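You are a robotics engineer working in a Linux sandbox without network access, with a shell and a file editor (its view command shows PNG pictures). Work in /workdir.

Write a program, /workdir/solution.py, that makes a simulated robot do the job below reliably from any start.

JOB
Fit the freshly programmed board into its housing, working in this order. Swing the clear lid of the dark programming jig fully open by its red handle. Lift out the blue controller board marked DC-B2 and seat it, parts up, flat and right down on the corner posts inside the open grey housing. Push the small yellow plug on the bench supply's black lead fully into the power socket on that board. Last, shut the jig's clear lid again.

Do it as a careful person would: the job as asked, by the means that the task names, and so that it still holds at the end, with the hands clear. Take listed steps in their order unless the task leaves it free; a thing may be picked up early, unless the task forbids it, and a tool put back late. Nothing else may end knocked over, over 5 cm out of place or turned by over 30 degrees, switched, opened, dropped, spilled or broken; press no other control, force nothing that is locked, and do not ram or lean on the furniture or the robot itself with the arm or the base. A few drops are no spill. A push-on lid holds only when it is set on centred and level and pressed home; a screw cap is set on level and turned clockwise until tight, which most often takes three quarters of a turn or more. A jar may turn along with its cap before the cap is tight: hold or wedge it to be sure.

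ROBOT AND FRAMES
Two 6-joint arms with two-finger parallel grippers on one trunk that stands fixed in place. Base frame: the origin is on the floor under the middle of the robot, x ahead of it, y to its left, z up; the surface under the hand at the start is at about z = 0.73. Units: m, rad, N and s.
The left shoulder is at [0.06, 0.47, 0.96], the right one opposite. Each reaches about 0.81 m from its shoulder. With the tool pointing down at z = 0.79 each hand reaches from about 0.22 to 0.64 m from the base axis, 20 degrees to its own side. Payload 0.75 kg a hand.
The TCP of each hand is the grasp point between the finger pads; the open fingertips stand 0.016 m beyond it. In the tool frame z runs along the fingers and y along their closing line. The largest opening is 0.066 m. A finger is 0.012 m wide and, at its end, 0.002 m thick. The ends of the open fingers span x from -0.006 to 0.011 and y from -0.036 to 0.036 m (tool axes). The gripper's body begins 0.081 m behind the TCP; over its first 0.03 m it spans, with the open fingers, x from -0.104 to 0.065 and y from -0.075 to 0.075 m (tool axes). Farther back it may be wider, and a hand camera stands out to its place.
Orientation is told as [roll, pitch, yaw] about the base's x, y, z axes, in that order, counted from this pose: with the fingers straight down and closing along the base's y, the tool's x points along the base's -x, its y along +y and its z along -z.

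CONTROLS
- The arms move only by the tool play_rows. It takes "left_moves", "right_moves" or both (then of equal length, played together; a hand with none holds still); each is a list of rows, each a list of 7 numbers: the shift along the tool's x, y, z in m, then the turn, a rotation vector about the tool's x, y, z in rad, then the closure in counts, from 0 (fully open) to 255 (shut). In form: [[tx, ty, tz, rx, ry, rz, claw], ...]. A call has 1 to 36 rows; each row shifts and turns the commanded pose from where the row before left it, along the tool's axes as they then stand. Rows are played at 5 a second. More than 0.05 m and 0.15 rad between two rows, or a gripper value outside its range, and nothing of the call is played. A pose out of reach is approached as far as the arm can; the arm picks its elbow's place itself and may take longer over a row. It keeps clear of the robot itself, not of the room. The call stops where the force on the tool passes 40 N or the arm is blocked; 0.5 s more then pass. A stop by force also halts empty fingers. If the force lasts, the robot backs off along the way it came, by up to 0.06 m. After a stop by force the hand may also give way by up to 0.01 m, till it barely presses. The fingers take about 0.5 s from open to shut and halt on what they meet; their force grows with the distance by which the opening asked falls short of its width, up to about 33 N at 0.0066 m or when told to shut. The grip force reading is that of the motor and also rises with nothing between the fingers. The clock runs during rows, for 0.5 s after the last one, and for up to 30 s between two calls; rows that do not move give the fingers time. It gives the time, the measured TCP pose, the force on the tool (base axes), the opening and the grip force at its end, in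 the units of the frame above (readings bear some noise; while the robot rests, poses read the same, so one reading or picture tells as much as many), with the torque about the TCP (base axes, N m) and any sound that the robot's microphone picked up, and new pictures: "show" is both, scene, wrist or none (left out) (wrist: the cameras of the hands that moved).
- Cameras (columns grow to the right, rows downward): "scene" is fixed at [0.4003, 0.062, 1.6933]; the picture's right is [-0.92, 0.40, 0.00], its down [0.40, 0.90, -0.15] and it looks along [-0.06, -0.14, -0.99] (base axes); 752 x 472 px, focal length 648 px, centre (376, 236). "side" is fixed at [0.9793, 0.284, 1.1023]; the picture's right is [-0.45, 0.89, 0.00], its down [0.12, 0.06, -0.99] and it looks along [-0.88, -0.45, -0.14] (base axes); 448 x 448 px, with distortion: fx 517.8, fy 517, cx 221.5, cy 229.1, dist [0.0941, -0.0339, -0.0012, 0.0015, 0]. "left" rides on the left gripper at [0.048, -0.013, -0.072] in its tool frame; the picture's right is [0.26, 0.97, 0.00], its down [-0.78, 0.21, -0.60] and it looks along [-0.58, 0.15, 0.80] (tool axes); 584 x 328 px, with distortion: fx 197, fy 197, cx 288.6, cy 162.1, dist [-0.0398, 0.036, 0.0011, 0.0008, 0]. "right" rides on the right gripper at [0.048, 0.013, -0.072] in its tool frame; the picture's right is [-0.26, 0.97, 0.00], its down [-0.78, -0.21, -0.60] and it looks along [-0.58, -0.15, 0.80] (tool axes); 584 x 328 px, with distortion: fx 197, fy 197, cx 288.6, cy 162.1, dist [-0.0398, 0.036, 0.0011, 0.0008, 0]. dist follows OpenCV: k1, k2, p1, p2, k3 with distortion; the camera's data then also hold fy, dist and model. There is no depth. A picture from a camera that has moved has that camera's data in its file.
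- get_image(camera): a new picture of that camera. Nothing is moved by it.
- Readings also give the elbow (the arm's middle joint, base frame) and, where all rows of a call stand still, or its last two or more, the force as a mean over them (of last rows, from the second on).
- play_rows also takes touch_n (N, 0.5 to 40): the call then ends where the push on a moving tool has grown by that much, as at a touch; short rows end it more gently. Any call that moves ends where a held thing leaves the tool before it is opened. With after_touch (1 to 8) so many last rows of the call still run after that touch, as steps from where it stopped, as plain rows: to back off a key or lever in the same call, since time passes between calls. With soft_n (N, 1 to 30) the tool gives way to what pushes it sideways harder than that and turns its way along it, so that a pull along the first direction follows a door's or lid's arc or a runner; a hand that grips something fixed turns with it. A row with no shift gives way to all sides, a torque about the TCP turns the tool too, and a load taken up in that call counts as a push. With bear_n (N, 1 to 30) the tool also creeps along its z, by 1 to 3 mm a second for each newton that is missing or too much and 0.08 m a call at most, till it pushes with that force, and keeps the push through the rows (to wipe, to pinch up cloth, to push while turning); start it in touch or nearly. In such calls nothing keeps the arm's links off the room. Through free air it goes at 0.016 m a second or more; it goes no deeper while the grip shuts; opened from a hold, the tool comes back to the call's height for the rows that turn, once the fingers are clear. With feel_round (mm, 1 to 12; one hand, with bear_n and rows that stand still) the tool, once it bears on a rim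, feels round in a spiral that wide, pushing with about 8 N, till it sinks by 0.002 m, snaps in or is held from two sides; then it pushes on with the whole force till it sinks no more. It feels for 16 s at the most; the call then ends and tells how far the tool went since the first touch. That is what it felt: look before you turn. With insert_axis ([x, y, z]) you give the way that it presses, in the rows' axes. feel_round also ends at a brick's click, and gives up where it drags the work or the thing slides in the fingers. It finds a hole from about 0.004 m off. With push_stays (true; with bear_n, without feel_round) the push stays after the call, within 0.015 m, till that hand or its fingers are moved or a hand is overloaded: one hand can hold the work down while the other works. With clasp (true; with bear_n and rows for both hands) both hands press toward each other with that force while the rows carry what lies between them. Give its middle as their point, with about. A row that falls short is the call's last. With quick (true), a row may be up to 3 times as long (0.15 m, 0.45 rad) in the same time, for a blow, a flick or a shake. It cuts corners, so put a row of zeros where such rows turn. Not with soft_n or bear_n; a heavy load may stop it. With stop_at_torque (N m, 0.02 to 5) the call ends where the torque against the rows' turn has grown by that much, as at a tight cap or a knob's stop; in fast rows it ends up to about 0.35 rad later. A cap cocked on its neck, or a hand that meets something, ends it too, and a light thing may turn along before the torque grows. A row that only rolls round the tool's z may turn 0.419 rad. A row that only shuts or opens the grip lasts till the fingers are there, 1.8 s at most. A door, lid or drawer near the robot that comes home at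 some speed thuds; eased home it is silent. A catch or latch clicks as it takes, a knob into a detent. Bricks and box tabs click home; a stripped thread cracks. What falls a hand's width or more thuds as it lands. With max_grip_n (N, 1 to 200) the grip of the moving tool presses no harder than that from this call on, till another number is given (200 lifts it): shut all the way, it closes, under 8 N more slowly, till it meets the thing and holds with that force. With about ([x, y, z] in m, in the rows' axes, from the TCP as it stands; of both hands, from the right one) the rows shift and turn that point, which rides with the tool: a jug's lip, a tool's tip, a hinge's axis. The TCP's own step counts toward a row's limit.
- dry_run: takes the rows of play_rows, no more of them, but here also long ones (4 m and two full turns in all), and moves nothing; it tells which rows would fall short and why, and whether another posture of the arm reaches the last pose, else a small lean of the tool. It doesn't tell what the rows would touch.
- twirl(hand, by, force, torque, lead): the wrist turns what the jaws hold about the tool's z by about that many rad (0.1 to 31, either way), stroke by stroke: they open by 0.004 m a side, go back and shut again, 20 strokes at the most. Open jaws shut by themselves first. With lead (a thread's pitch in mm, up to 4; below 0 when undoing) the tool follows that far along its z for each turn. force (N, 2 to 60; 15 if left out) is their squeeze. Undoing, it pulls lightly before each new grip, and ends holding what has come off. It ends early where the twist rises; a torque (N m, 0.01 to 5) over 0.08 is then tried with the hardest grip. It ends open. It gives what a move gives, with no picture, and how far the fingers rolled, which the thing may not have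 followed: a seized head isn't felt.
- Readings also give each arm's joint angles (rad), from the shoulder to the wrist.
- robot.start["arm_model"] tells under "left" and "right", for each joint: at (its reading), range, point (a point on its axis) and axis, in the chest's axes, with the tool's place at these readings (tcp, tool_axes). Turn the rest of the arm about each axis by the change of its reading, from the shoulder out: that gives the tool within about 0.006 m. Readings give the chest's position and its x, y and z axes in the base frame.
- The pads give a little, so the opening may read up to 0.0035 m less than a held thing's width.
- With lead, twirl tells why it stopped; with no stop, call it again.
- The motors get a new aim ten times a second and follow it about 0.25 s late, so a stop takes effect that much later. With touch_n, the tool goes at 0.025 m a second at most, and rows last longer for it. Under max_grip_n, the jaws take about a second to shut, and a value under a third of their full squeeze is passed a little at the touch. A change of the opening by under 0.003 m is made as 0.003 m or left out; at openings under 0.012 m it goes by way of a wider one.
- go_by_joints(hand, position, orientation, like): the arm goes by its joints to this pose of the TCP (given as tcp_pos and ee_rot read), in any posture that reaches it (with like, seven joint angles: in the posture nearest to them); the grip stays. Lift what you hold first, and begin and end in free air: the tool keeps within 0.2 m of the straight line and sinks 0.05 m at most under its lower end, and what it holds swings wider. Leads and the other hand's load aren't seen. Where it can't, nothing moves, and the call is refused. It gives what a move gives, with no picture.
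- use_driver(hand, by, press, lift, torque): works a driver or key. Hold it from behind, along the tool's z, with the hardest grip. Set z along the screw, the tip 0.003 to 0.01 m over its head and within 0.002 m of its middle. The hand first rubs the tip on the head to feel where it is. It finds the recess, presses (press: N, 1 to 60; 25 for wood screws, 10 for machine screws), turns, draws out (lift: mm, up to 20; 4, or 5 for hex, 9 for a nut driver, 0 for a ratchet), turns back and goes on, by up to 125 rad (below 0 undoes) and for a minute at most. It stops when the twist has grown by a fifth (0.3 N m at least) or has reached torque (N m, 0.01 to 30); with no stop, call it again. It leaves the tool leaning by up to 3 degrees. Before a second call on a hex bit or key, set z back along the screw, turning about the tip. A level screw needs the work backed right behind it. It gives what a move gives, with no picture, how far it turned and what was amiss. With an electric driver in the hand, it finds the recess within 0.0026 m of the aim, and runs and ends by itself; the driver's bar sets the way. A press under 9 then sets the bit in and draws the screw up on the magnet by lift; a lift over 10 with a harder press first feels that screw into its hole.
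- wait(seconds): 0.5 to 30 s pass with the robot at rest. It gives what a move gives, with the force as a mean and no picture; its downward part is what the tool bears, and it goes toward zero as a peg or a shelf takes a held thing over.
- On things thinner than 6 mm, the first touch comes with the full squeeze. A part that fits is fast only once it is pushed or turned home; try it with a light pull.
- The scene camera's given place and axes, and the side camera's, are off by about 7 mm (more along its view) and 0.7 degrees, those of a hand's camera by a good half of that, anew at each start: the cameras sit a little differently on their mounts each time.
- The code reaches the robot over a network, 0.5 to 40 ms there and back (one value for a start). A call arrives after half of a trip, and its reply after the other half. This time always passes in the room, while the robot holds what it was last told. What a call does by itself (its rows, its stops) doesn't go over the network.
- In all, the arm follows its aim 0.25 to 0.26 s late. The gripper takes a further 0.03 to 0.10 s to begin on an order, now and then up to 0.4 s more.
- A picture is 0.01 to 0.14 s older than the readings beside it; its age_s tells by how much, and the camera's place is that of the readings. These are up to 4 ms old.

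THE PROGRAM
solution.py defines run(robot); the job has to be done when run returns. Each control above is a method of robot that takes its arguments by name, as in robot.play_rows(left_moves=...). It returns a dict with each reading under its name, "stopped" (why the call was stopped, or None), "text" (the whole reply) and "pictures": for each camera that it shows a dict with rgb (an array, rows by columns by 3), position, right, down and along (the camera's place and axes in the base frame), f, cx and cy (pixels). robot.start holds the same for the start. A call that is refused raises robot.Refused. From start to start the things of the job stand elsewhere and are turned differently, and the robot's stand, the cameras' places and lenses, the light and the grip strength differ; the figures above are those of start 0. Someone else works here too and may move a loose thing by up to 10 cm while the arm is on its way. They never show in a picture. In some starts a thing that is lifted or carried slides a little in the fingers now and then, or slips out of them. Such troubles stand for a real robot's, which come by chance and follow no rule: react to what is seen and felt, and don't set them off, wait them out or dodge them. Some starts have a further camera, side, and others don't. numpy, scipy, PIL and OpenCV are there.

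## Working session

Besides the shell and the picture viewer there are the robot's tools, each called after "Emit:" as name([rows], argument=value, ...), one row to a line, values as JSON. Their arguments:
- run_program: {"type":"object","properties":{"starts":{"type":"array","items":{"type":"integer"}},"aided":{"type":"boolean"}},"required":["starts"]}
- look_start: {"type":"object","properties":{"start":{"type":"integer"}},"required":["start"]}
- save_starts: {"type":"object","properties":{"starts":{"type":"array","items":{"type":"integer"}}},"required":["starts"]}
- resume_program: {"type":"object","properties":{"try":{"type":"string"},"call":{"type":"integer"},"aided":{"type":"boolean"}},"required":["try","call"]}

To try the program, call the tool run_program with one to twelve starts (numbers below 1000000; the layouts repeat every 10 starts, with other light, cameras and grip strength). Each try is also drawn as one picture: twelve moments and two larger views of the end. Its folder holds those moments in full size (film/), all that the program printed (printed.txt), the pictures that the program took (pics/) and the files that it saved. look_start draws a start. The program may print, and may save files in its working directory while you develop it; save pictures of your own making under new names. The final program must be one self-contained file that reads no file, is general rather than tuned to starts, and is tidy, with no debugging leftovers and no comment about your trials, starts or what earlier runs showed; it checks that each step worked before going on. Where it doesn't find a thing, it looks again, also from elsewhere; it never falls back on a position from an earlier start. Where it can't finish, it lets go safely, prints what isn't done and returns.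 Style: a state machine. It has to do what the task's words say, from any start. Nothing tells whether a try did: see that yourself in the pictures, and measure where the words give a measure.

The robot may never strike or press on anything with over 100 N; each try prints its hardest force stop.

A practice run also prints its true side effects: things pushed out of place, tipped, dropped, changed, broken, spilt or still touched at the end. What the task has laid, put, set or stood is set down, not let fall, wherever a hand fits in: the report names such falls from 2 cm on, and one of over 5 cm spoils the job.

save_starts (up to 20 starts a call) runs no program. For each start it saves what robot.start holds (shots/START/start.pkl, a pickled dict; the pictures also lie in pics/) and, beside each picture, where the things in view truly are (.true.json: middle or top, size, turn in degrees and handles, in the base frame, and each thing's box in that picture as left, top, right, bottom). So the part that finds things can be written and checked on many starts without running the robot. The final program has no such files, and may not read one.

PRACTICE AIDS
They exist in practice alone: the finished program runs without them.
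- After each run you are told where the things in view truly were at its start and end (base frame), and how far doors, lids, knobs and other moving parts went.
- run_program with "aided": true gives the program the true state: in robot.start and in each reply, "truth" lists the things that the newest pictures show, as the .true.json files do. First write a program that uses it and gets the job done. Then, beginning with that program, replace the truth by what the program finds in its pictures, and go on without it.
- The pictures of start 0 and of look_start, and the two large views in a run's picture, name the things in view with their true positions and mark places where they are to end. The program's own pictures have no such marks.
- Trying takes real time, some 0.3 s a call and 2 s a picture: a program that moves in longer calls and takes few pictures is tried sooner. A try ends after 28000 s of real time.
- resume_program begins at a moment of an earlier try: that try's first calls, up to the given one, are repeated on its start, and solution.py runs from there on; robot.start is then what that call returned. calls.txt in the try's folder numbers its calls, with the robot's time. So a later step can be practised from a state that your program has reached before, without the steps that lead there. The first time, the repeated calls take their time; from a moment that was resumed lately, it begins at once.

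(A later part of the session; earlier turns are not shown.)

```bash
cd /workdir; sed -n 1,420p src/50_job.py
```

```text
# ---------------------------------------------------------------- the bench

class Bench:
    """What is known of the things, and the looks and moves that all steps share."""

    # How far a thing may seem off its expected pose: shifts and turns along its own axes.
    AFAR = [0.02, 0.02, 0.008, 0.012, 0.012, 0.1]
    ROUGH = [0.02, 0.02, 0.02, 0.07, 0.07, 0.07]
    FINE = [0.01, 0.01, 0.004, 0.02, 0.02, 0.04]

    def __init__(self, robot):
        self.robot = robot
        left, right = self.hands = Hand(robot, "left"), Hand(robot, "right")
        left.other, right.other = right, left
        self.jig = self.housing = self.board = self.plug = None
        self.lid, self.repeats, self.random = 0.0, 0, np.random.default_rng(0)
        self.shapes = {"shut jig": jig_shape(True), "jig": jig_shape(False), "handle": HandleShape(),
                       "loaded jig": jig_shape(False).add(board_shape(), NEST), "plug": PlugShape(),
                       "empty housing": housing_shape(True), "housing": housing_shape(False),
                       "board": board_shape(), "seated board": seated_shape()}

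    def crowding(self, T, points, margin=0.006):
        """How deep these points of the tool come into the bench, the jig or the housing."""
        points = carry(T, points)
        depth = TABLE + margin - points[:, 2].min()
        lid = None if self.jig is None else lid_pose(self.jig, self.lid)
        for frame, boxes in ((self.jig, JIG_SOLIDS), (lid, LID_SOLIDS), (self.housing, WALLS)):
            if frame is not None:
                local, (low, high) = carry(inverse(frame), points)[:, None], np.moveaxis(boxes, 2, 0)
                depth = max(depth, np.minimum(local - low, high - local).min(2).max() + margin)
        return max(depth, 0.0)

    def awkwardness(self, hand, poses, opening=0.026):
        points = np.vstack([GRIPPER_CLOUD, finger_cloud([opening])])
        return hand.chain.strain(poses) + 600 * max(self.crowding(T, points) for T in poses)

    def easiest(self, choices, trouble):
        """The best of (dislike, choice) pairs, with each one's trouble added; a repeated step varies its choice."""
        best, least = None, 60.0
        choices = [(dislike + self.random.uniform(0, self.repeats), choice) for dislike, choice in choices]
        for dislike, choice in sorted(choices, key=lambda pair: pair[0]):
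            if dislike < least and (total := dislike + trouble(*choice)) < least:
                best, least = choice, total
        return best

    def travel(self, hand, T):
        """Goes to a pose, straight if that way is free, else over the things."""
        points = np.vstack([GRIPPER_CLOUD, finger_cloud([hand.opening])])
        allowed = max(self.crowding(end, points, 0.025) for end in (hand.pose, T))
        for height in TABLE + np.array([0, 0.16, 0.24, 0.33]):
            path = hand.line([[*end[:2, 3], max(height, end[2, 3])] for end in (hand.pose, T)] + [T], 0.03)
            if max(self.crowding(step, points, 0.025) for step in path) <= allowed + 0.001:
                break
        return hand.follow(path)

    def park(self, *hands):
        for hand in hands:
            side = np.sign(hand.chain.shoulder[1])
            rest = tool([0.31, 0.36 * side, TABLE + 0.34], -25 * side, 0)
            for _ in range(3):
                if np.linalg.norm(hand.place - rest[:3, 3]) > 0.04:
                    self.travel(hand, rest)
            hand.grip(hand.WIDEST)

    def withdraw(self, hand, opening=0.026):
        """Lets go and draws the fingers back along themselves."""
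        hand.relax()
        hand.grip(opening)
        back = unit(0.3 * UP - hand.pose[:3, 2])
        hand.follow([shifted(hand.pose, way * back) for way in (0.006, 0.014, 0.024, 0.036, 0.05, 0.07)])

    def overviews(self):
        """Pictures of the bench: the scene camera's first, then those of the empty hands from several places."""
        empty = [hand for hand in self.hands if not hand.holds]
        self.park(*empty)
        yield View(self.robot.get_image(camera="scene")["pictures"]["scene"])
        for hand in empty:
            side = np.sign(hand.chain.shoulder[1])
            for x, y, heading in ((0.27, 0.28, 0), (0.42, 0.25, -10), (0.27, 0.08, 0), (0.42, 0.08, -30)):
                self.travel(hand, tool([x, y * side, TABLE + 0.34], heading * side, 10))
                yield hand.view()
            self.park(hand)

    def look_for(self, name, last, turns, least):
        """Looks over the bench for a thing that stands on it. Returns the view and the pose seen."""
        guess = level([0.45, 0, TABLE], 0) if last is None else last
        for view in self.overviews():
            spread = self.AFAR if view.pose[2, 3] > TABLE + 0.6 else self.ROUGH
            seen = find(view, self.shapes[name], guess, 0.35, turns, spread, least)
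            if seen is not None:
                return view, seen
        return None, None

    def find_jig(self):
        """Finds the jig and the angle of its lid."""
        if self.jig is None:
            view, seen = self.look_for("shut jig", None, np.arange(0, 360, 7.5), 0.44)
        else:
            view, seen = self.look_for("jig", self.jig, np.arange(-45, 46, 7.5), 0.45)
        if seen is None:
            return False
        self.jig = level([*seen[:2, 3], TABLE], yaw_of(seen))
        angles = np.arange(0, LID_OPEN + 6.0)
        best, redness = reddest(view, np.array([carry(lid_pose(seen, a), HANDLE + ARCH) for a in angles]))
        self.lid = 0.0 if angles[best] < 25 else min(angles[best], LID_OPEN)
        return redness > 0.15

    def find_housing(self, name):
        _, seen = self.look_for(name, self.housing, np.arange(0, 180, 7.5), 0.6)
        if seen is not None:
            like = yaw_of(self.jig if self.housing is None else self.housing)
            self.housing = level([*seen[:2, 3], TABLE], like + wrap(2 * (yaw_of(seen) - like)) / 2)
        return seen is not None

    def sight(self, hand, view, name, known, spread, reach=0.05, least=0.55):
        """Finds a level thing from near by and corrects the hand's pose by it."""
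        seen = find(view, self.shapes[name], known, reach, (-14, -7, 0, 7, 14), spread, least)
        return None if seen is None else hand.agree(view, seen, known)


# ---------------------------------------------------------------- the job

class Job(Bench):
    """The state machine: each state is a method that returns the name of the next."""

    STEPS = ["open the jig's lid", "seat the board in the housing", "plug the supply lead in", "shut the jig's lid"]
    MOST_VISITS = 8
    HOLD_DOWN = 8.0

    def __init__(self, robot):
        super().__init__(robot)
        self.done, self.visits = 0, Counter()
        self.hand = self.held = self.taken = self.pinched = self.plugged = self.pressed = None
        self.not_plugs, self.plug_views = [], []

    def run(self, state="start"):
        while state:
            self.repeats = max(self.visits[state] - 1, 0)
            self.visits[state] += 1
            if self.visits[state] > self.MOST_VISITS:
                state = "give_up"
            try:
                state = getattr(self, state)()
            except self.robot.Refused:
                state = None if state == "give_up" else "give_up"

    def start(self):
        for hand in self.hands:
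            hand.calibrate(self.robot.start["pictures"][hand.name])
        return "survey"

    def survey(self):
        return "open_lid" if self.find_jig() and self.find_housing("empty housing") else "survey"

    # The lid

    def handle_grip(self, angle, side, lean):
        """The fingers lean along the handle's bar and partly turn with the lid.

        They lean more as the lid goes back: the friction of an arm that stretches far reads as a hard push.
        """
        place = carry(lid_pose(self.jig, angle), HANDLE - 0.016 * side * EX)
        heading = yaw_of(self.jig) / DEG + 90 * (1 - side)
        return tool(place, heading, lean + 0.33 * max(angle - 47, 0), 0.6 * side * angle)

    def sight_handle(self, hand, reach):
        view, known = hand.view(), offset(lid_pose(self.jig, self.lid), HANDLE)
        steps = np.linspace(-reach, reach, 25)
        shifts = grid(steps, steps, [0]) @ view.pose[:3, :3].T
        best, _ = reddest(view, carry(known, ARCH) + shifts[:, None])
        seen, match = track([view], self.shapes["handle"], shifted(known, shifts[best]),
                            [0.01, 0.01, 0.01, 0.02, 0.02, 0.04], (12, 8, 6, 4, 3, 2))
        if match < 0.45:
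            return False
        jig = offset(hand.agree(view, seen, known), -HANDLE) @ inverse(lid_pose(np.eye(4), self.lid))
        self.jig = level([*jig[:2, 3], TABLE], yaw_of(jig))
        return True

    def choose_handle_grip(self):
        """The hand, the end of the bar that it comes from and its lean, or None."""
        return self.easiest(
            [(0.04 * abs(lean - 52), (hand, side, lean))
             for hand in self.hands for side in (1, -1) for lean in range(16, 59, 3)],
            lambda hand, *grip: hand.chain.strain([self.handle_grip(a, *grip) for a in (0, 20, 47, LID_OPEN)], 0.525))

    def grip_handle(self, hand, *grip):
        def back(away):
            T = self.handle_grip(self.lid, *grip)
            return shifted(T, away * unit(lid_pose(self.jig, self.lid)[:3, 2] - 2 * T[:3, 2]))

        self.travel(hand, back(0.1))
        hand.grip(0.034)
        for reach, away in ((0.05, 0.05), (0.025, 0.025), (0.012, 0.0)):
            if not self.sight_handle(hand, reach):
                return False
            hand.settle(back(away), 0.002 + 0.05 * away, 3)
        hand.grip(0)
        return hand.holds

    def hold_jig_down(self, hand, side):
        """The jig stands loose and its catch can lift it: shut fingers press on the front of its top."""
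        def touch(heading, lean, height=0.0):
            T = self.jig @ tool([0.025 * side, 0.062, JIG_TOP + height], heading, lean)
            return offset(T, (-0.008, 0, -0.016))

        choice = self.easiest(
            [(0.02 * abs(lean - 50) + 0.01 * abs(turned - 30), (-90 - side * turned, lean))
             for turned in range(0, 61, 10) for lean in range(40, 61, 5)],
            lambda heading, lean: self.awkwardness(
                hand, [offset(touch(heading, lean, 0.007), (0, 0, -away)) for away in (0, 0.05)], 0))
        if choice is None:
            return True
        self.travel(hand, self.jig @ tool([0, 0.07, 0.2], choice[0], 18))
        jig = self.sight(hand, hand.view(), "shut jig" if self.lid == 0 else "jig", self.jig, self.ROUGH, least=0.45)
        if jig is None:
            return False
        self.jig = jig
        hand.grip(0)
        self.travel(hand, offset(touch(*choice, 0.03), (0, 0, -0.06)))
        hand.settle(touch(*choice, 0.008), 0.002)
        hand.move(touch(*choice, -0.004), 0.003, force=-1.0 * UP)
        self.pressed = hand.pose
        hand.press(self.pressed, self.HOLD_DOWN)
        return True

    def swing_lid(self, end, hand, side, lean):
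        """Leads the handle along its arc, in short steps from wherever it has got to."""
        def bearing():
            _, y, z = carry(inverse(self.jig), hand.place) - HINGE
            return np.arctan2(z, y) / DEG

        def turned(angle):
            motion = swing(carry(self.jig, HINGE), self.jig[:3, 0] * angle * DEG)
            return pose(self.handle_grip(self.lid + angle, side, lean)[:3, :3], carry(motion, hand.place))

        zero, way, start = bearing() - self.lid, np.sign(end - LID_OPEN / 2), hand.pose
        for force in np.arange(4, 21, 1.5):
            if way > 0 and self.lid < 4.5 and hand.holds:
                hand.follow([start], force * UP, fine=True)
                self.lid = bearing() - zero
        for _ in range(16):
            step = np.clip(way * (end - self.lid), 3, 16)
            along = unit(turned(way * (step + 1))[:3, 3] - turned(way * step)[:3, 3])
            unstopped = hand.follow([turned(way * a) for a in np.linspace(0, step, 2 + int(step / 2.1))[1:]], along)
            if not unstopped:
                lean = min(lean + 3, 58)
                if self.pressed is not None:
                    hand.other.press(self.pressed, self.HOLD_DOWN)
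            before, self.lid = self.lid, bearing() - zero
            stalled = unstopped and way * (self.lid - before) < 1 and abs(end - self.lid) < 10
            if stalled or way * (self.lid - end) > 6 or not hand.holds:
                break

    def open_lid(self):
        choice = self.choose_handle_grip()
        if choice is None:
            return "give_up"
        hand, side, _ = choice
        if not self.hold_jig_down(hand.other, side):
            return "check_open"
        if self.grip_handle(*choice):
            self.swing_lid(LID_OPEN, *choice)
        self.withdraw(hand, 0.034)
        self.withdraw(hand.other, 0)
        self.pressed = None
        return "check_open"

    def check_open(self):
        if not self.find_jig():
            return "check_open"
        if self.lid < LID_OPEN - 4:
            return "open_lid"
        self.done = max(self.done, 1)
        self.board = shifted(self.jig, UP * NEST)
        return "take_board" if self.find_housing("empty housing") else "give_up"

    def shut_lid(self):
        if not self.find_jig():
            return "shut_lid"
        choice = self.choose_handle_grip()
        if choice is None:
            return "give_up"
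        hand = choice[0]
        hand.heard = ""
        if self.grip_handle(*choice):
            self.swing_lid(0, *choice)
        lowered, down = hand.holds and self.lid < 10, hand.pose
        for force in (4, 8, 12, 16, 20):
            if lowered and "click" not in hand.heard:
                hand.press(down, force)
        self.withdraw(hand, 0.034)
        return "check_shut" if lowered else "shut_lid"

    def check_shut(self):
        if not self.find_jig():
            return "check_shut"
        if self.lid > 0:
            return "shut_lid"
        self.done = 4
        return "finish"

    # The board

    @staticmethod
    def socket_grip(board, heading, lean):
        """The board is wider than the gripper opens, so it is taken by its socket."""
        sin, cos = np.sin(lean * DEG), np.cos(lean * DEG)
        back = (0.0035 * cos - 0.0125 * sin) * turn(UP * heading * DEG)[:, 0]
        return board @ tool(SOCKET * [1, 1, 0] + back + UP * (0.016 * cos + 0.008 * sin + 0.0015), heading, lean)

    def seat(self, turned=False):
        return self.housing @ level(UP * SEAT, np.pi * turned)

    def find_board(self):
        """Looks for a board that is not where it was expected."""
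        if not self.find_jig():
            return "find_board"
        for view in self.overviews():
            for height in (0.002, RIM, NEST - 0.008):
                guess = level([*self.housing[:2, 3], TABLE + height], yaw_of(self.housing))
                seen = find(view, self.shapes["board"], guess, 0.3, np.arange(0, 360, 10),
                            [0.02, 0.02, 0.02, 0.2, 0.2, 0.2], 0.6)
                if seen is not None:
                    self.board = seen
                    self.find_housing("housing")
                    return "take_board"
        return "give_up"

    def take_board(self):
        def trouble(hand, heading, lean, turned):
            ends = [self.socket_grip(T, heading, lean) for T in (self.board, self.seat(turned))]
            return self.awkwardness(hand, ends + [shifted(ends[1], UP * 0.11)])

        if self.plugged is not None:
            self.travel(self.hand, offset(self.board @ self.plugged, (0, 0, -0.09)))
            return self.grip_board(self.hand, self.plugged)
        choice = self.easiest(
            [(0.04 * abs(lean - 27) + 0.5 * (heading != -90) + 0.5 * turned, (hand, heading, lean, turned))
             for hand in self.hands for heading in (-90, 0, 90, 180) for lean in range(3, 46, 6) for turned in (0, 1)],
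            trouble)
        if choice is None:
            return "give_up"
        hand, heading, lean, turned = choice
        self.housing = self.seat(turned) @ level(-UP * SEAT, 0)
        self.park(hand.other)
        self.travel(hand, shifted(offset(self.socket_grip(self.board, heading, lean / 2), (0.03, 0, 0)), UP * 0.08))
        if np.linalg.norm(self.board[:3, 3] - carry(self.jig, UP * NEST)) < 0.02:
            if (jig := self.sight(hand, hand.view(), "loaded jig", self.jig, self.ROUGH)) is not None:
                self.jig, self.board = jig, shifted(jig, UP * NEST)
        return self.grip_board(hand, self.socket_grip(np.eye(4), heading, lean))

    def grip_board(self, hand, grip):
        """Closes in on a grip, which is given in the board's frame, and lifts the board."""
        spread = [0.02, 0.02, 0.02, 0.15, 0.15, 0.1]
        for height in (0.035, 0.014, 0.0, 0.0):
            name = "seated board" if self.in_housing(self.board) else "board"
            seen = find(hand.view(), self.shapes[name], self.board, 0.015 + height, (-10, 0, 10), spread, 0.5)
            if seen is None:
                self.withdraw(hand)
                return "find_board"
            self.board, spread = seen, self.FINE
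            hand.grip(0.025)
            hand.settle(shifted(self.board @ grip, UP * height), 0.0012 + 0.06 * height)
        self.hand, self.taken, self.held = hand, hand.pose, inverse(hand.pose) @ self.board
        hand.grip(0)
        if hand.holds:
            hand.move(shifted(hand.pose, UP * 0.03), 0.006)
        return "seat_board"

    def in_housing(self, board):
        return (abs(carry(inverse(self.seat()), board[:3, 3])) < 0.018).all()

    def watch_board(self, view):
        """Sees how the board sits in the fingers now, and marks what it hides."""
        expected = self.hand.pose @ self.held
        shape = self.shapes["seated board" if self.in_housing(expected) else "board"]
        for spread, reaches in (([0.001] * 3 + [0.03] * 3, (6, 4, 3, 2)),
                                ([0.005] * 3 + [0.2] * 3, (30, 20, 14, 10, 6, 4, 3, 2))):
            seen, match = track([view], shape, expected, spread, reaches)
            if match > 0.55:
                self.held = inverse(self.hand.pose) @ seen
                view.cover(carry(seen, BOARD_CORNERS))
                return True
        return False

    def lookout(self, view, height):
        """The board's pose at a height over its seat that lets the camera see most of the housing."""
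        def merit(board):
            T = board @ inverse(self.held)
            seen = self.shapes["empty housing"].visible(view, inverse(T @ self.hand.mount) @ self.housing)
            return len(seen) - 5000 * self.crowding(board, BOARD_CORNERS) - 10 * self.awkwardness(self.hand, [T])

        steps = np.array([-1, 0, 1]) * (height - 0.028) * 0.9
        return max((offset(self.seat(), step) for step in grid(steps, steps, [height])), key=merit)

    def seat_board(self):
        hand = self.hand
        if not hand.holds:
            self.withdraw(hand)
            return "find_board"
        if not self.watch_board(view := hand.view()):
            return "put_board_back"
        board, spread = hand.pose @ self.held, self.ROUGH
        high = max(board[2, 3], TABLE + SEAT + 0.05)
        for T in (board, self.lookout(view, 0.07)):
            if hand.holds:
                hand.move(shifted(T, UP * (high - T[2, 3])) @ inverse(self.held))
        for height in (0.07, 0.045, 0.028, 0.011, 0.008):
            if hand.holds:
                board = self.lookout(view, height) if height > 0.03 else shifted(self.seat(), UP * height)
                hand.settle(board @ inverse(self.held), 0.0005 + 0.05 * height)
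            if not hand.holds:
                return "seat_board"
            if not self.watch_board(view := hand.view()):
                return "put_board_back"
            seen = self.sight(hand, view, "empty housing", self.housing, spread, 0.01 + 0.6 * height,
                              0.6 if height > 0.02 else 0.45)
            if seen is None:
                return "refind_housing"
            self.housing, spread = seen, self.FINE
```

```bash
cd /workdir; sed -n 420,703p src/50_job.py
```

```text
            self.housing, spread = seen, self.FINE
        hand.settle(shifted(self.seat(), UP * 0.008) @ inverse(self.held), 0.0008)
        hand.move(shifted(self.seat(), -UP * 0.002) @ inverse(self.held), 0.003, force=-0.5 * UP)
        self.withdraw(hand, 0.025)
        return "check_board" if self.plugged is None else "check_plug"

    def refind_housing(self):
        """Holds the board over the place that it came from, where it hides the housing least."""
        hand, above = self.hand, shifted(self.taken, UP * 0.03)
        hand.move(shifted(hand.pose, UP * max(0.03, above[2, 3] - hand.place[2])))
        hand.move(pose(above[:3, :3], [*above[:2, 3], hand.place[2]]))
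        return "seat_board" if not hand.holds or self.find_housing("empty housing") else "put_board_back"

    def put_back(self):
        """Sets what the hand holds down where it was taken from."""
        hand = self.hand
        if hand is not None and hand.holds:
            high = max(self.taken[2, 3] + 0.03, hand.place[2] + 0.03)
            for T in (hand.pose, self.taken):
                hand.move(shifted(T, UP * (high - T[2, 3])))
            hand.settle(shifted(self.taken, UP * 0.012), 0.002)
            hand.move(self.taken, 0.004, force=-0.5 * UP)
        if hand is not None:
            self.withdraw(hand)

    def put_board_back(self):
        self.put_back()
        return "find_board"

    def look_down(self, hand, heading):
        """A picture of the housing from above."""
        self.travel(hand, offset(tool(carry(self.housing, UP * 0.115), heading, 18), (0.035, 0, 0)))
        hand.grip(hand.WIDEST)
        return hand.view()

    def inspect_board(self, hand, view):
        """Finds housing and board in one picture. Returns how far the board's corners are off their seat."""
        housing = self.sight(hand, view, "housing", self.housing, self.ROUGH)
        if housing is None:
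            return None
        self.housing = housing
        board = find(view, self.shapes["seated board"], self.seat(), 0.03, (-10, 0, 10),
                     [0.01, 0.01, 0.006, 0.08, 0.08, 0.1], 0.5)
        if board is None:
            return None
        self.board = board
        return carry(inverse(self.seat()) @ board, BOARD_CORNERS) - BOARD_CORNERS

    @staticmethod
    def sits_home(offs):
        off = np.mean(offs, 0)
        return off[:, 2].max() < 0.003 and abs(off[:, :2]).max() < 0.004

    def check_board(self):
        hand = self.hand
        offs = [self.inspect_board(hand, self.look_down(hand, hand.heading + turned)) for turned in (0, 25)]
        offs = [off for off in offs if off is not None]
        if not offs:
            return "find_board"
        if not self.sits_home(offs):
            return "take_board"
        self.done = max(self.done, 2)
        return "find_plug"

    # The plug

    @staticmethod
    def plug_grip(plug, heading, lean):
        return offset(plug @ tool(np.zeros(3), heading, lean), (-0.002, 0, -0.008))

    def radial(self, hand, place):
        x, y = (place - hand.chain.shoulder)[:2]
        return np.arctan2(y, x) / DEG

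    def find_plug(self):
        def possible(spot):
            x, y, _ = carry(inverse(self.jig), spot)
            return (max(abs(x), abs(y)) > 0.112 and np.linalg.norm(spot - self.housing[:3, 3]) < 0.45
                    and all(np.linalg.norm(spot - other) > 0.02 for other in self.not_plugs))

        for view in self.overviews():
            spots = [spot for spot in yellow_spots(view, TABLE + 0.02) if possible(spot)]
            if spots:
                self.plug = level(min(spots, key=lambda spot: np.linalg.norm(spot - self.housing[:3, 3])), 0)
                self.plug_views = [(view, self.plug)]
                return "take_plug"
        self.not_plugs = []
        return "find_plug"

    def sight_plug(self, hand, view, reach, least):
        """Finds the standing plug from near by; a clear sight of it also corrects the hand's height."""
        starts = [self.plug] + [level(spot, 0) for spot in yellow_spots(view, self.plug[2, 3] - 0.002)
                                if np.linalg.norm(spot - self.plug[:3, 3]) < reach]
        seen, match = max((track([view], self.shapes["plug"], T, [0.02, 0.02, 0.002, 0.03, 0.03, 0.001],
                                 (10, 6, 4, 3, 2)) for T in starts), key=lambda fit: fit[1])
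        if match < least:
            return False
        rise = 0.4 * (match > 0.8) * (TABLE - FOOT[2] - seen[2, 3])
        hand.shift, view.pose = hand.shift + UP * rise, shifted(view.pose, UP * rise)
        self.plug = level(view.meet(view.pixels(seen[:3, 3] + UP * rise), TABLE - FOOT[2]), 0)
        return True

    def take_plug(self):
        place = self.plug[:3, 3]
        hand = min(self.hands, key=lambda hand: np.linalg.norm(place - hand.chain.shoulder))
        self.park(hand.other)
        radial, views = self.radial(hand, place), []
        self.sight(hand, self.look_down(hand, radial), "housing", self.housing, self.ROUGH)
        for away, turned, reach in ((0.11, 30, 0.13), (0.08, -35, 0.04)):
            hovers = [offset(tool(self.plug[:3, 3], radial + turned, lean), (0, 0, -away)) for lean in range(10, 46, 7)]
            self.travel(hand, min(hovers, key=lambda T: self.awkwardness(hand, [T], hand.WIDEST)))
            view = hand.view()
            if self.sight_plug(hand, view, reach, 0.5):
                views.append((view, self.plug))
        if not views:
            self.not_plugs.append(place)
            return "find_plug"
        if np.linalg.norm(self.plug[:3, 3] - place) < 0.04:
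            views += self.plug_views
        things = surroundings(views)

        def dislike(heading, lean):
            """Whatever stands in the fingers' way, the lead above all, may knock the plug over."""
            met = finger_depth(carry(inverse(self.plug_grip(np.eye(4), heading, lean)), things), 0.026)
            return 0.03 * np.clip(1 + met / 0.004, 0, 1).sum() + 0.002 * (lean - 10) ** 2 + 0.004 * abs(heading)

        choice = self.easiest(
            [(dislike(radial + turned, lean), (radial + turned, lean))
             for turned in range(-120, 121, 10) for lean in (5, 12, 18, 24, 30, 36)],
            lambda heading, lean: self.awkwardness(
                hand, [offset(self.plug_grip(self.plug, heading, lean), (0, 0, -away)) for away in (0, 0.06)]))
        if choice is None:
            return "give_up"
        hand.grip(0.026)
        for away in (0.075, 0.045, 0.022, 0.0):
            hand.settle(offset(self.plug_grip(self.plug, *choice), (0, 0, -away)), 0.001 + 0.05 * away)
            if away and not self.sight_plug(hand, hand.view(), 0.02 + away, 0.3):
                self.withdraw(hand, 0.026)
                return "find_plug"
        self.hand, self.taken = hand, hand.pose
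        self.held = inverse(hand.pose) @ self.plug @ level(np.zeros(3), choice[0] * DEG)
        self.held[1, 3] = 0
        self.pinched = self.held
        hand.grip(0)
        if hand.holds:
            hand.move(shifted(hand.pose, UP * 0.055), 0.01)
        return "aim_plug"

    def stand_by(self, helper, poses):
        """Brings the free hand to where its camera sees the socket from another side than the working one's."""
        socket, body = carry(self.seat(), SOCKET), np.vstack([self.hand.body(T) for T in poses])

        def spot(heading, lean, far):
            T = tool(np.zeros(3), heading, lean)
            eye = socket + turn(UP * heading * DEG) @ [-far, 0, 0.75 * far]
            return shifted(T, eye - carry(T, helper.mount[:3, 3]))

        def trouble(*choice):
            T = spot(*choice)
            gap = np.linalg.norm(helper.body(T)[:, None] - body, axis=2).min()
            sight = np.linspace(carry(T, helper.mount[:3, 3]), socket, 20)[:-2]
            return self.awkwardness(helper, [T], helper.WIDEST) + 300 * max(0.045 - gap, 0) + 300 * self.crowding(
                np.eye(4), sight)

        radial = self.radial(helper, socket)
        choice = self.easiest(
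            [(3 * np.cos((radial + turned - self.hand.heading) * DEG) ** 2 + 20 * far, (radial + turned, lean, far))
             for turned in range(-45, 46, 15) for lean in (15, 25, 35, 42) for far in (0.18, 0.2, 0.22, 0.25)], trouble)
        if choice is not None:
            self.travel(helper, spot(*choice))

    def sight_socket(self, hand, view, spread):
        """Corrects a hand's pose by the board, as far as the plug and the fingers that hold it let it be seen."""
        holder, free = self.hand, view.free.copy()
        hulls = [carry(holder.pose, hull) for hull in finger_hulls(holder.opening)]
        for hull in hulls + [carry(holder.pose @ self.held, self.shapes["plug"].skin)]:
            view.cover(hull)
        seen = self.sight(hand, view, "seated board", self.seat(), spread, least=0.5)
        if seen is not None:
            self.housing = shifted(seen, -UP * SEAT)
        view.free = free
        view.cover(min(hulls[::2], key=lambda hull: np.linalg.norm(hull.mean(0) - view.pose[:3, 3])), 1)
        return seen is not None

    def watch_plug(self, spread):
        """Sees with both hands' cameras where the socket is, and how the plug has slid or tipped in the fingers."""
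        hand, views = self.hand, []
        for eye in (hand, hand.other):
            if self.sight_socket(eye, view := eye.view(), spread):
                views.append(view)
            elif eye is hand:
                return False
        seen, match = track(views, self.shapes["plug"], hand.pose @ self.held,
                            [0.003, 0.001, 0.004, 0.03, 0.12, 0.001], (12, 8, 6, 4, 3, 2), hand.pose @ self.pinched)
        if match > 0.3:
            self.held = inverse(hand.pose) @ seen
        return True

    def over_socket(self, height, heading):
        return level(carry(self.seat(), SOCKET) - FOOT + UP * height, heading * DEG) @ inverse(self.held)

    def aim_plug(self):
        hand = self.hand
        if not hand.holds:
            self.withdraw(hand)
            return "find_plug"
        choice = self.easiest(
            [(0.004 * abs(heading - hand.heading) + 0.004 * abs(heading), (heading,))
             for heading in range(-130, 131, 10)],
            lambda heading: self.awkwardness(hand, [self.over_socket(height, heading) for height in (0, 0.035)]))
        if choice is None:
            return "give_up"
        for height in (0.035, 0.014, 0.006, 0.005):
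            hand.settle(self.over_socket(height, *choice), 0.0006 + 0.08 * height)
            if not hand.holds:
                return "aim_plug"
            if height > 0.03:
                self.stand_by(hand.other, [hand.pose, self.over_socket(0, *choice)])
            if not self.watch_plug(self.ROUGH if height > 0.03 else self.FINE):
                return "refind_socket"
        hand.settle(self.over_socket(0.005, *choice), 0.0008)
        hand.heard = ""
        hand.move(self.over_socket(-0.003, *choice), 0.002, force=-0.5 * UP)
        return "push_plug"

    def refind_socket(self):
        hand, above = self.hand, shifted(self.taken, UP * 0.06)
        hand.move(shifted(hand.pose, UP * max(0, above[2, 3] - hand.place[2])))
        hand.move(above)
        return "aim_plug" if not hand.holds or self.find_housing("housing") else "give_up"

    def push_plug(self):
        """Pushes harder and harder till the plug snaps in, steering against any drift of the loose housing."""
        hand, touch, steer = self.hand, self.hand.pose, np.zeros(3)
        outward = unit((hand.place - hand.chain.shoulder) * [1, 1, 0])
        for force in np.arange(4, min(14 + 4 * self.visits["push_plug"], 27), 2.0):
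            if "snap" in hand.heard or not hand.holds or np.linalg.norm(hand.place - touch[:3, 3]) > 0.007:
                break
            steer -= 500 * (hand.place - touch[:3, 3]) * [1, 1, 0]
            if not hand.follow([shifted(touch, -0.001 * UP)] * 2, force * (0.1 * outward - UP) + steer):
                break
        hand.relax()
        if "snap" in hand.heard:
            self.plugged = inverse(self.seat()) @ touch
            self.withdraw(hand, 0.026)
            return "check_plug"
        hand.move(shifted(hand.pose, UP * 0.02), 0.005)
        return "aim_plug"

    def check_plug(self):
        """The plug has to stand in the socket, and the board still has to lie right down."""
        hand, offs, gaps = self.hand, [], []
        self.park(hand.other)
        for turned in (0, 30):
            view = self.look_down(hand, self.radial(hand, self.housing[:3, 3]) - turned)
            if (off := self.inspect_board(hand, view)) is not None:
                home = offset(self.board, SOCKET - FOOT)
                seen, match = track([view], self.shapes["plug"], home, [0.004, 0.004, 0.002, 0.1, 0.1, 0.001])
                offs.append(off)
                gaps.append(np.linalg.norm(seen[:3, 3] - home[:3, 3]) if match > 0.4 else 1.0)
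        if not offs:
            return "check_plug" if self.find_housing("housing") else "give_up"
        if min(gaps) > 0.005:
            self.plugged = None
            return "find_plug"
        if not self.sits_home(offs):
            return "take_board"
        self.done = 3
        return "shut_lid"

    # The end

    def give_up(self):
        print("Not done:", "; ".join(self.STEPS[self.done:]))
        self.put_back()
        return "finish"

    def finish(self):
        self.park(*self.hands)
        return None


def run(robot):
    Job(robot).run()
```

```bash
cd /workdir; cat src/20_vision.py
```

```text
# ---------------------------------------------------------------- pictures

class View:
    """One picture with its lens and the camera's pose in the room."""

    def __init__(self, picture):
        self.rgb = np.asarray(picture["rgb"], np.float32)
        axes = np.array([picture["right"], picture["down"], picture["along"]], float).T
        self.pose = pose(square(axes), picture["position"])
        self.focal = np.array([picture["f"], picture.get("fy", picture["f"])], float)
        self.centre = np.array([picture["cx"], picture["cy"]], float)
        self.dist = np.array(picture.get("dist", np.zeros(5)), float)
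        self.free = np.ones(self.rgb.shape[:2], np.float32)
        self.free[:2] = self.free[-2:] = self.free[:, :2] = self.free[:, -2:] = 0

    def project(self, points):
        """Pixels of points that are given in the camera's frame."""
        points = np.asarray(points, float)
        x, y = np.moveaxis(np.clip(points[..., :2] / np.maximum(points[..., 2:], 1e-4), -4, 4), -1, 0)
        k1, k2, p1, p2, k3 = self.dist
        r = np.minimum(x * x + y * y, 3.5)
        gain = 1 + r * (k1 + r * (k2 + r * k3))
        bent = [x * gain + 2 * p1 * x * y + p2 * (r + 2 * x * x),
                y * gain + 2 * p2 * x * y + p1 * (r + 2 * y * y)]
        return np.stack(bent, -1) * self.focal + self.centre

    def ray(self, pixels):
        """Directions in the room in which these pixels look."""
        pixels = np.asarray(pixels, float)
        flat = (pixels - self.centre) / self.focal
        for _ in range(20):
            rays = np.concatenate([flat, np.ones(flat.shape[:-1] + (1,))], -1)
            flat = flat + 0.7 * (pixels - self.project(rays)) / self.focal
        return unit(rays) @ self.pose[:3, :3].T

    def pixels(self, points):
        """Pixels of points that are given in the room's frame."""
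        return self.project(carry(inverse(self.pose), points))

    def meet(self, pixel, height):
        """The point at a height that a pixel looks at."""
        ray = self.ray(pixel)
        return self.pose[:3, 3] + ray * (height - self.pose[2, 3]) / min(ray[2], -0.02)

    def logs(self, blur=0.8):
        return np.log(cv2.GaussianBlur(self.rgb, (0, 0), blur) + 12)

    def cover(self, corners, margin=2):
        """Marks the hull of these points in the room as hiding what lies behind it."""
        hull = cv2.convexHull(np.round(self.pixels(corners)).astype(np.int32))
        cv2.fillPoly(self.free, [hull], 0)
        cv2.polylines(self.free, [hull], True, 0, 2 * margin + 1)


def sample(image, pixels):
    """Values of an image at pixels of any array shape."""
    flat = np.asarray(pixels, np.float32).reshape(-1, 2)
    table = np.pad(flat, ((0, -len(flat) % 512), (0, 0))).reshape(-1, 512, 2)
    values = cv2.remap(image, table, None, cv2.INTER_LINEAR, borderMode=cv2.BORDER_REPLICATE)
    return values.reshape((-1,) + image.shape[2:])[:len(flat)].reshape(pixels.shape[:-1] + image.shape[2:])


class Shape:
    """A thing as the colour edges that it shows and the boxes that may hide them."""

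    def __init__(self, spacing=0.003):
        self.spacing, self.rows, self.boxes, self.outline = spacing, [], [], []

    def edge(self, a, b, inward, tone, face=(0, 0, 0), width=0.0, outline=False):
        """Toward `inward` the colour changes by `tone`.

        With a width it is a stripe of that tone, or a round rod if it has no `inward`.
        """
        a, b = np.array(a, float), np.array(b, float)
        n = max(2, int(round(np.linalg.norm(b - a) / self.spacing)))
        for share in (np.arange(n) + 0.5) / n:
            self.rows.append([*(a + share * (b - a)), *unit(b - a), *inward, *face, *tone, width])
        if outline:
            self.outline.append((a, b, np.array(inward, float), np.array(tone, float)))

    def rectangle(self, xs, ys, z, tone, trim=0.001, walls=False, sides="lrbf", **options):
        (x0, x1), (y0, y1) = xs, ys
        edges = {"l": ((x0, y0 + trim, z), (x0, y1 - trim, z), EX),
                 "r": ((x1, y0 + trim, z), (x1, y1 - trim, z), -EX),
                 "b": ((x0 + trim, y0, z), (x1 - trim, y0, z), EY),
                 "f": ((x0 + trim, y1, z), (x1 - trim, y1, z), -EY)}
        for a, b, inward in (edges[side] for side in sides):
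            if walls:
                self.edge(a, b, inward + walls * UP, tone, -walls * inward, **options)
            else:
                self.edge(a, b, inward, tone, UP, **options)

    def box(self, xs, ys, zs):
        self.boxes.append(np.array([xs, ys, zs], float).T)

    def add(self, other, lift, gain=1.0):
        """Takes in another shape, raised by `lift`, whose colours show `gain` times weaker."""
        rise = UP * lift
        self.rows += [[*(row[:3] + rise), *row[3:12], *(gain * np.array(row[12:15])), row[15]] for row in other.rows]
        self.outline += [(a + rise, b + rise, inward, gain * tone) for a, b, inward, tone in other.outline]
        self.boxes += [box + rise for box in other.boxes]
        return self

    def visible(self, view, M):
        """The rows that the camera sees with the shape at M in its frame."""
        rows = np.array(self.rows)
        sight = inverse(M)[:3, 3] - rows[:, :3]
        facing = np.sum(unit(sight) * rows[:, 9:12], 1)
        seen = (facing > 0.03) | ~rows[:, 9:12].any(1)
        for box in self.boxes:
            ends = (box[:, None] - rows[:, :3]) / np.where(abs(sight) < 1e-9, 1e-9, sight)
            enter, leave = ends.min(0).max(1), ends.max(0).min(1)
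            seen &= (leave - np.maximum(enter, 0)) * np.linalg.norm(sight, axis=1) < 0.0007
        points = carry(M, rows[:, :3])
        return rows[seen & (points[:, 2] > 0.01) & (sample(view.free, view.project(points)) > 0.99)]


def edge_profiles(view, rows, M, reach):
    """How well each edge point matches the picture at offsets across the edge."""
    def seen_at(offset):
        return view.project(carry(M, rows[:, :3] + offset))

    pixels = seen_at(0)
    along = unit(seen_at(1e-4 * rows[:, 3:6]) - pixels)
    across = along[:, ::-1] * [1, -1]
    rod = unit(np.cross(rows[:, 3:6], inverse(M)[:3, 3] - rows[:, :3]))
    inward = np.where(rows[:, 6:9].any(1, keepdims=True), rows[:, 6:9], rod)
    scale = np.sum((seen_at(1e-4 * inward) - pixels) * across, 1) / 1e-4
    across = across * np.where(scale < 0, -1, 1)[:, None]
    steps = np.arange(-reach - 13, reach + 14)
    line = pixels[:, None] + steps[:, None] * across[:, None]
    colours = sum(sample(view.rgb, line + k * along[:, None]) for k in (-1.2, 0, 1.2)) / 3
    mean = ndimage.gaussian_filter1d(colours, 4.0, 1) + 12
    change = 4 * ndimage.gaussian_filter1d(colours, 1.1, 1, order=1)
    stripe = np.clip(np.round(0.3 * rows[:, 15] * abs(scale)), 1, 7) * (rows[:, 15] > 0)
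    for size in np.unique(stripe[stripe > 0]):
        bend = ndimage.gaussian_filter1d(colours[stripe == size], size + 0.2, 1, order=2, truncate=6)
        change[stripe == size] = -3 * (size + 0.2) ** 2 * bend
    match = np.einsum("nsc,nc->ns", change / mean, rows[:, 12:15]) * (sample(view.free, line) > 0.99)
    return pixels, across, match[:, 12:-12]


def edge_matches(view, shape, T, reach):
    """For each visible edge point: its place, the nearest matching edge and that one's strength."""
    M = inverse(view.pose) @ T
    rows = shape.visible(view, M)
    if len(rows) < 4:
        return None
    pixels, across, match = edge_profiles(view, rows, M, reach)
    offsets = np.arange(-reach, reach + 1)
    left, middle, right = match[:, :-2], match[:, 1:-1], match[:, 2:]
    merit = np.tanh(0.5 * middle) * ((middle >= left) & (middle > right)) * np.exp(-0.3 * (offsets / reach) ** 2)
    best = np.arange(len(rows)), merit.argmax(1)
    bend = np.maximum(2 * middle[best] - left[best] - right[best], 1e-6)
    found = offsets[best[1]] + np.clip(0.5 * (right[best] - left[best]) / bend, -0.5, 0.5)
    strength = np.clip(1.5 * middle[best] - 0.5, 0, 1) * (merit[best] > 0)

    def misses(trial):
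        seen = view.project(carry(inverse(view.pose) @ trial, rows[:, :3]))
        return found - np.sum((seen - pixels) * across, 1)

    return misses, strength


def track(views, shape, T, spread, reaches=(10, 6, 4, 3, 2), prior=None):
    """Fits the shape's pose to the edges in the pictures.

    `spread` gives the expected shift and turn from the prior, along the shape's own axes.
    Returns the pose and the share of the visible edge points that match.
    """
    prior = T if prior is None else prior
    firm = 1 / np.asarray(spread, float) ** 2
    for reach in reaches:
        matches = [match for view in views if (match := edge_matches(view, shape, T, reach))]
        if not matches:
            return T, 0.0
        strength = np.concatenate([weights for _, weights in matches])
        for _ in range(3):
            miss, *nudged = (np.concatenate([misses(T @ pose(turn(e[3:]), e[:3])) for misses, _ in matches])
                             for e in 1e-5 * np.eye(7, 6, -1))
            J = (miss - np.array(nudged)).T / 1e-5
            weight = strength / (1 + (miss / (0.3 * reach)) ** 2) ** 2 / (0.5 + 0.3 * reach) ** 2
            off = inverse(T) @ prior
            pull = np.r_[off[:3, 3], turn_vector(off[:3, :3])]
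            step = np.linalg.solve(J.T * weight @ J + np.diag(firm), J.T @ (weight * miss) + firm * pull)
            T = T @ pose(turn(step[3:]), step[:3])
    return T, float(np.sum(strength * np.exp(-0.5 * (miss / 1.2) ** 2)) / max(len(miss), 30))


def search(view, shape, middle, reach, yaws, keep=5, cell=0.0025):
    """Level poses around `middle` at which the shape's outline best matches the picture."""
    size = max(np.abs(np.r_[a[:2], b[:2]]).max() for a, b, _, _ in shape.outline)
    inner, border = int(reach / cell), int(size / cell) + 2
    axis = np.arange(-inner - border, inner + border + 1) * cell
    plane = grid(axis, axis, [0]).reshape(len(axis), -1, 3)
    logs, found = view.logs(), []
    for yaw in yaws:
        frame = level(middle, yaw)
        total, length, planes = 0.0, 0, {}
        for a, b, inward, tone in shape.outline:
            if a[2] not in planes:
                pixels = view.pixels(carry(frame, plane + UP * a[2]))
                planes[a[2]] = sample(logs, pixels), sample(view.free, pixels) > 0.99
            colours, free = planes[a[2]]
            k = int(abs(inward[1]) > abs(inward[0]))
            tones = colours @ tone.astype(np.float32) * np.float32(np.sign(inward[k]))
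            change = np.clip(np.roll(tones, -1, k) - np.roll(tones, 1, k), 0, 1)
            change *= np.roll(free, -1, k) & np.roll(free, 1, k)
            n = max(1, int(np.linalg.norm(b - a) / cell))
            change = ndimage.uniform_filter1d(ndimage.maximum_filter1d(change, 2, k), n, 1 - k)
            i, j = border + np.round((a + b)[:2] / 2 / cell).astype(int)
            total = total + n * change[i:i + 2 * inner + 1, j:j + 2 * inner + 1]
            length += n
        total = ndimage.gaussian_filter(total / length, 0.7)
        peaks = np.argwhere(total == ndimage.maximum_filter(total, 9))
        for i, j in peaks[np.argsort(-total[tuple(peaks.T)])[:keep]]:
            found.append((total[i, j], level(carry(frame, [(i - inner) * cell, (j - inner) * cell, 0]), yaw)))
    best = []
    for _, T in sorted(found, key=lambda item: -item[0]):
        if len(best) < keep and all(np.linalg.norm(T[:3, 3] - B[:3, 3]) > 0.012
                                    or abs(wrap(yaw_of(T) - yaw_of(B))) > 12 * DEG for B in best):
            best.append(T)
    return best


def find(view, shape, guess, reach, turns, spread, least):
    """The best match of a shape near a guess, also turned by these degrees, or None."""
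    best, match = track([view], shape, guess, spread, (14, 10, 6, 4, 3, 2))
    if match < 0.75:
        cell, bar = 0.0025 if reach < 0.08 else 0.004, match + 0.1 * (match >= least)
        for T in search(view, shape, guess[:3, 3], reach, yaw_of(guess) + np.array(turns) * DEG, cell=cell):
            T, score = track([view], shape, T, spread, (8, 5, 4, 3, 2))
            if score > max(match, bar):
                best, match = T, score
    return best if match >= least else None


def reddest(view, choices):
    """Which of several sets of points lies on red best, and how red it is."""
    red = np.clip(view.logs(1.5) @ np.float32([1, -1.3, 0.3]) - 0.25, 0, 0.7) * view.free
    redness = sample(red, view.pixels(choices)).mean(1)
    return redness.argmax(), redness.max()


def yellow_spots(view, height):
    """Places at a height that show a small patch of a deeper yellow than the bench's."""
    logs = view.logs(0.9)
    red, yellow = logs[..., 0] - logs[..., 1], logs[..., 1] - logs[..., 2]
    deep = yellow > np.percentile(yellow[view.free > 0], 90) + 0.2
    deep &= (red < 0.6 * yellow) & (red > 0.05 * yellow) & (view.free > 0)
    labels, count = ndimage.label(ndimage.binary_dilation(deep, iterations=2))
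    spots = []
    for label in range(1, count + 1):
        pixels = np.argwhere(deep & (labels == label))[:, ::-1]
        place = view.meet(pixels.mean(0), height)
        sight = carry(inverse(view.pose), place)
        area = len(pixels) * sight[2] ** 3 / np.linalg.norm(sight) / view.focal.prod()
        if 12e-6 < area < 650e-6:
            spots.append(place)
    return spots


def clutter(view, middle):
    """1 where the picture shows something else than the bare bench around a place on it."""
    logs = view.logs(0.6)
    light, yellow = logs.mean(2), logs[..., 1] - logs[..., 2]
    around = view.pixels(middle + grid(*[np.linspace(-0.07, 0.07, 15)] * 2, [0]))
    bench = sample(yellow, around) >= np.percentile(sample(yellow, around), 60)
    other = light < np.median(sample(light, around)[bench]) - 0.55
    other |= yellow < 0.45 * np.median(sample(yellow, around)[bench])
    return cv2.GaussianBlur(ndimage.binary_dilation(other | (view.free < 1)).astype(np.float32), (0, 0), 1)


def surroundings(views):
    """Points around the plug, from its frame, at which all views show something else than the bench."""
    points = grid(*[np.arange(-0.06, 0.06, 0.002)] * 2, np.arange(-0.012, 0.06, 0.002))
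    points = points[(np.hypot(points[:, 0], points[:, 1]) > 0.011) | (points[:, 2] > 0.018)]
    for view, plug in views:
        points = points[sample(clutter(view, carry(plug, FOOT)), view.pixels(carry(plug, points))) > 0.4]
    return points
```

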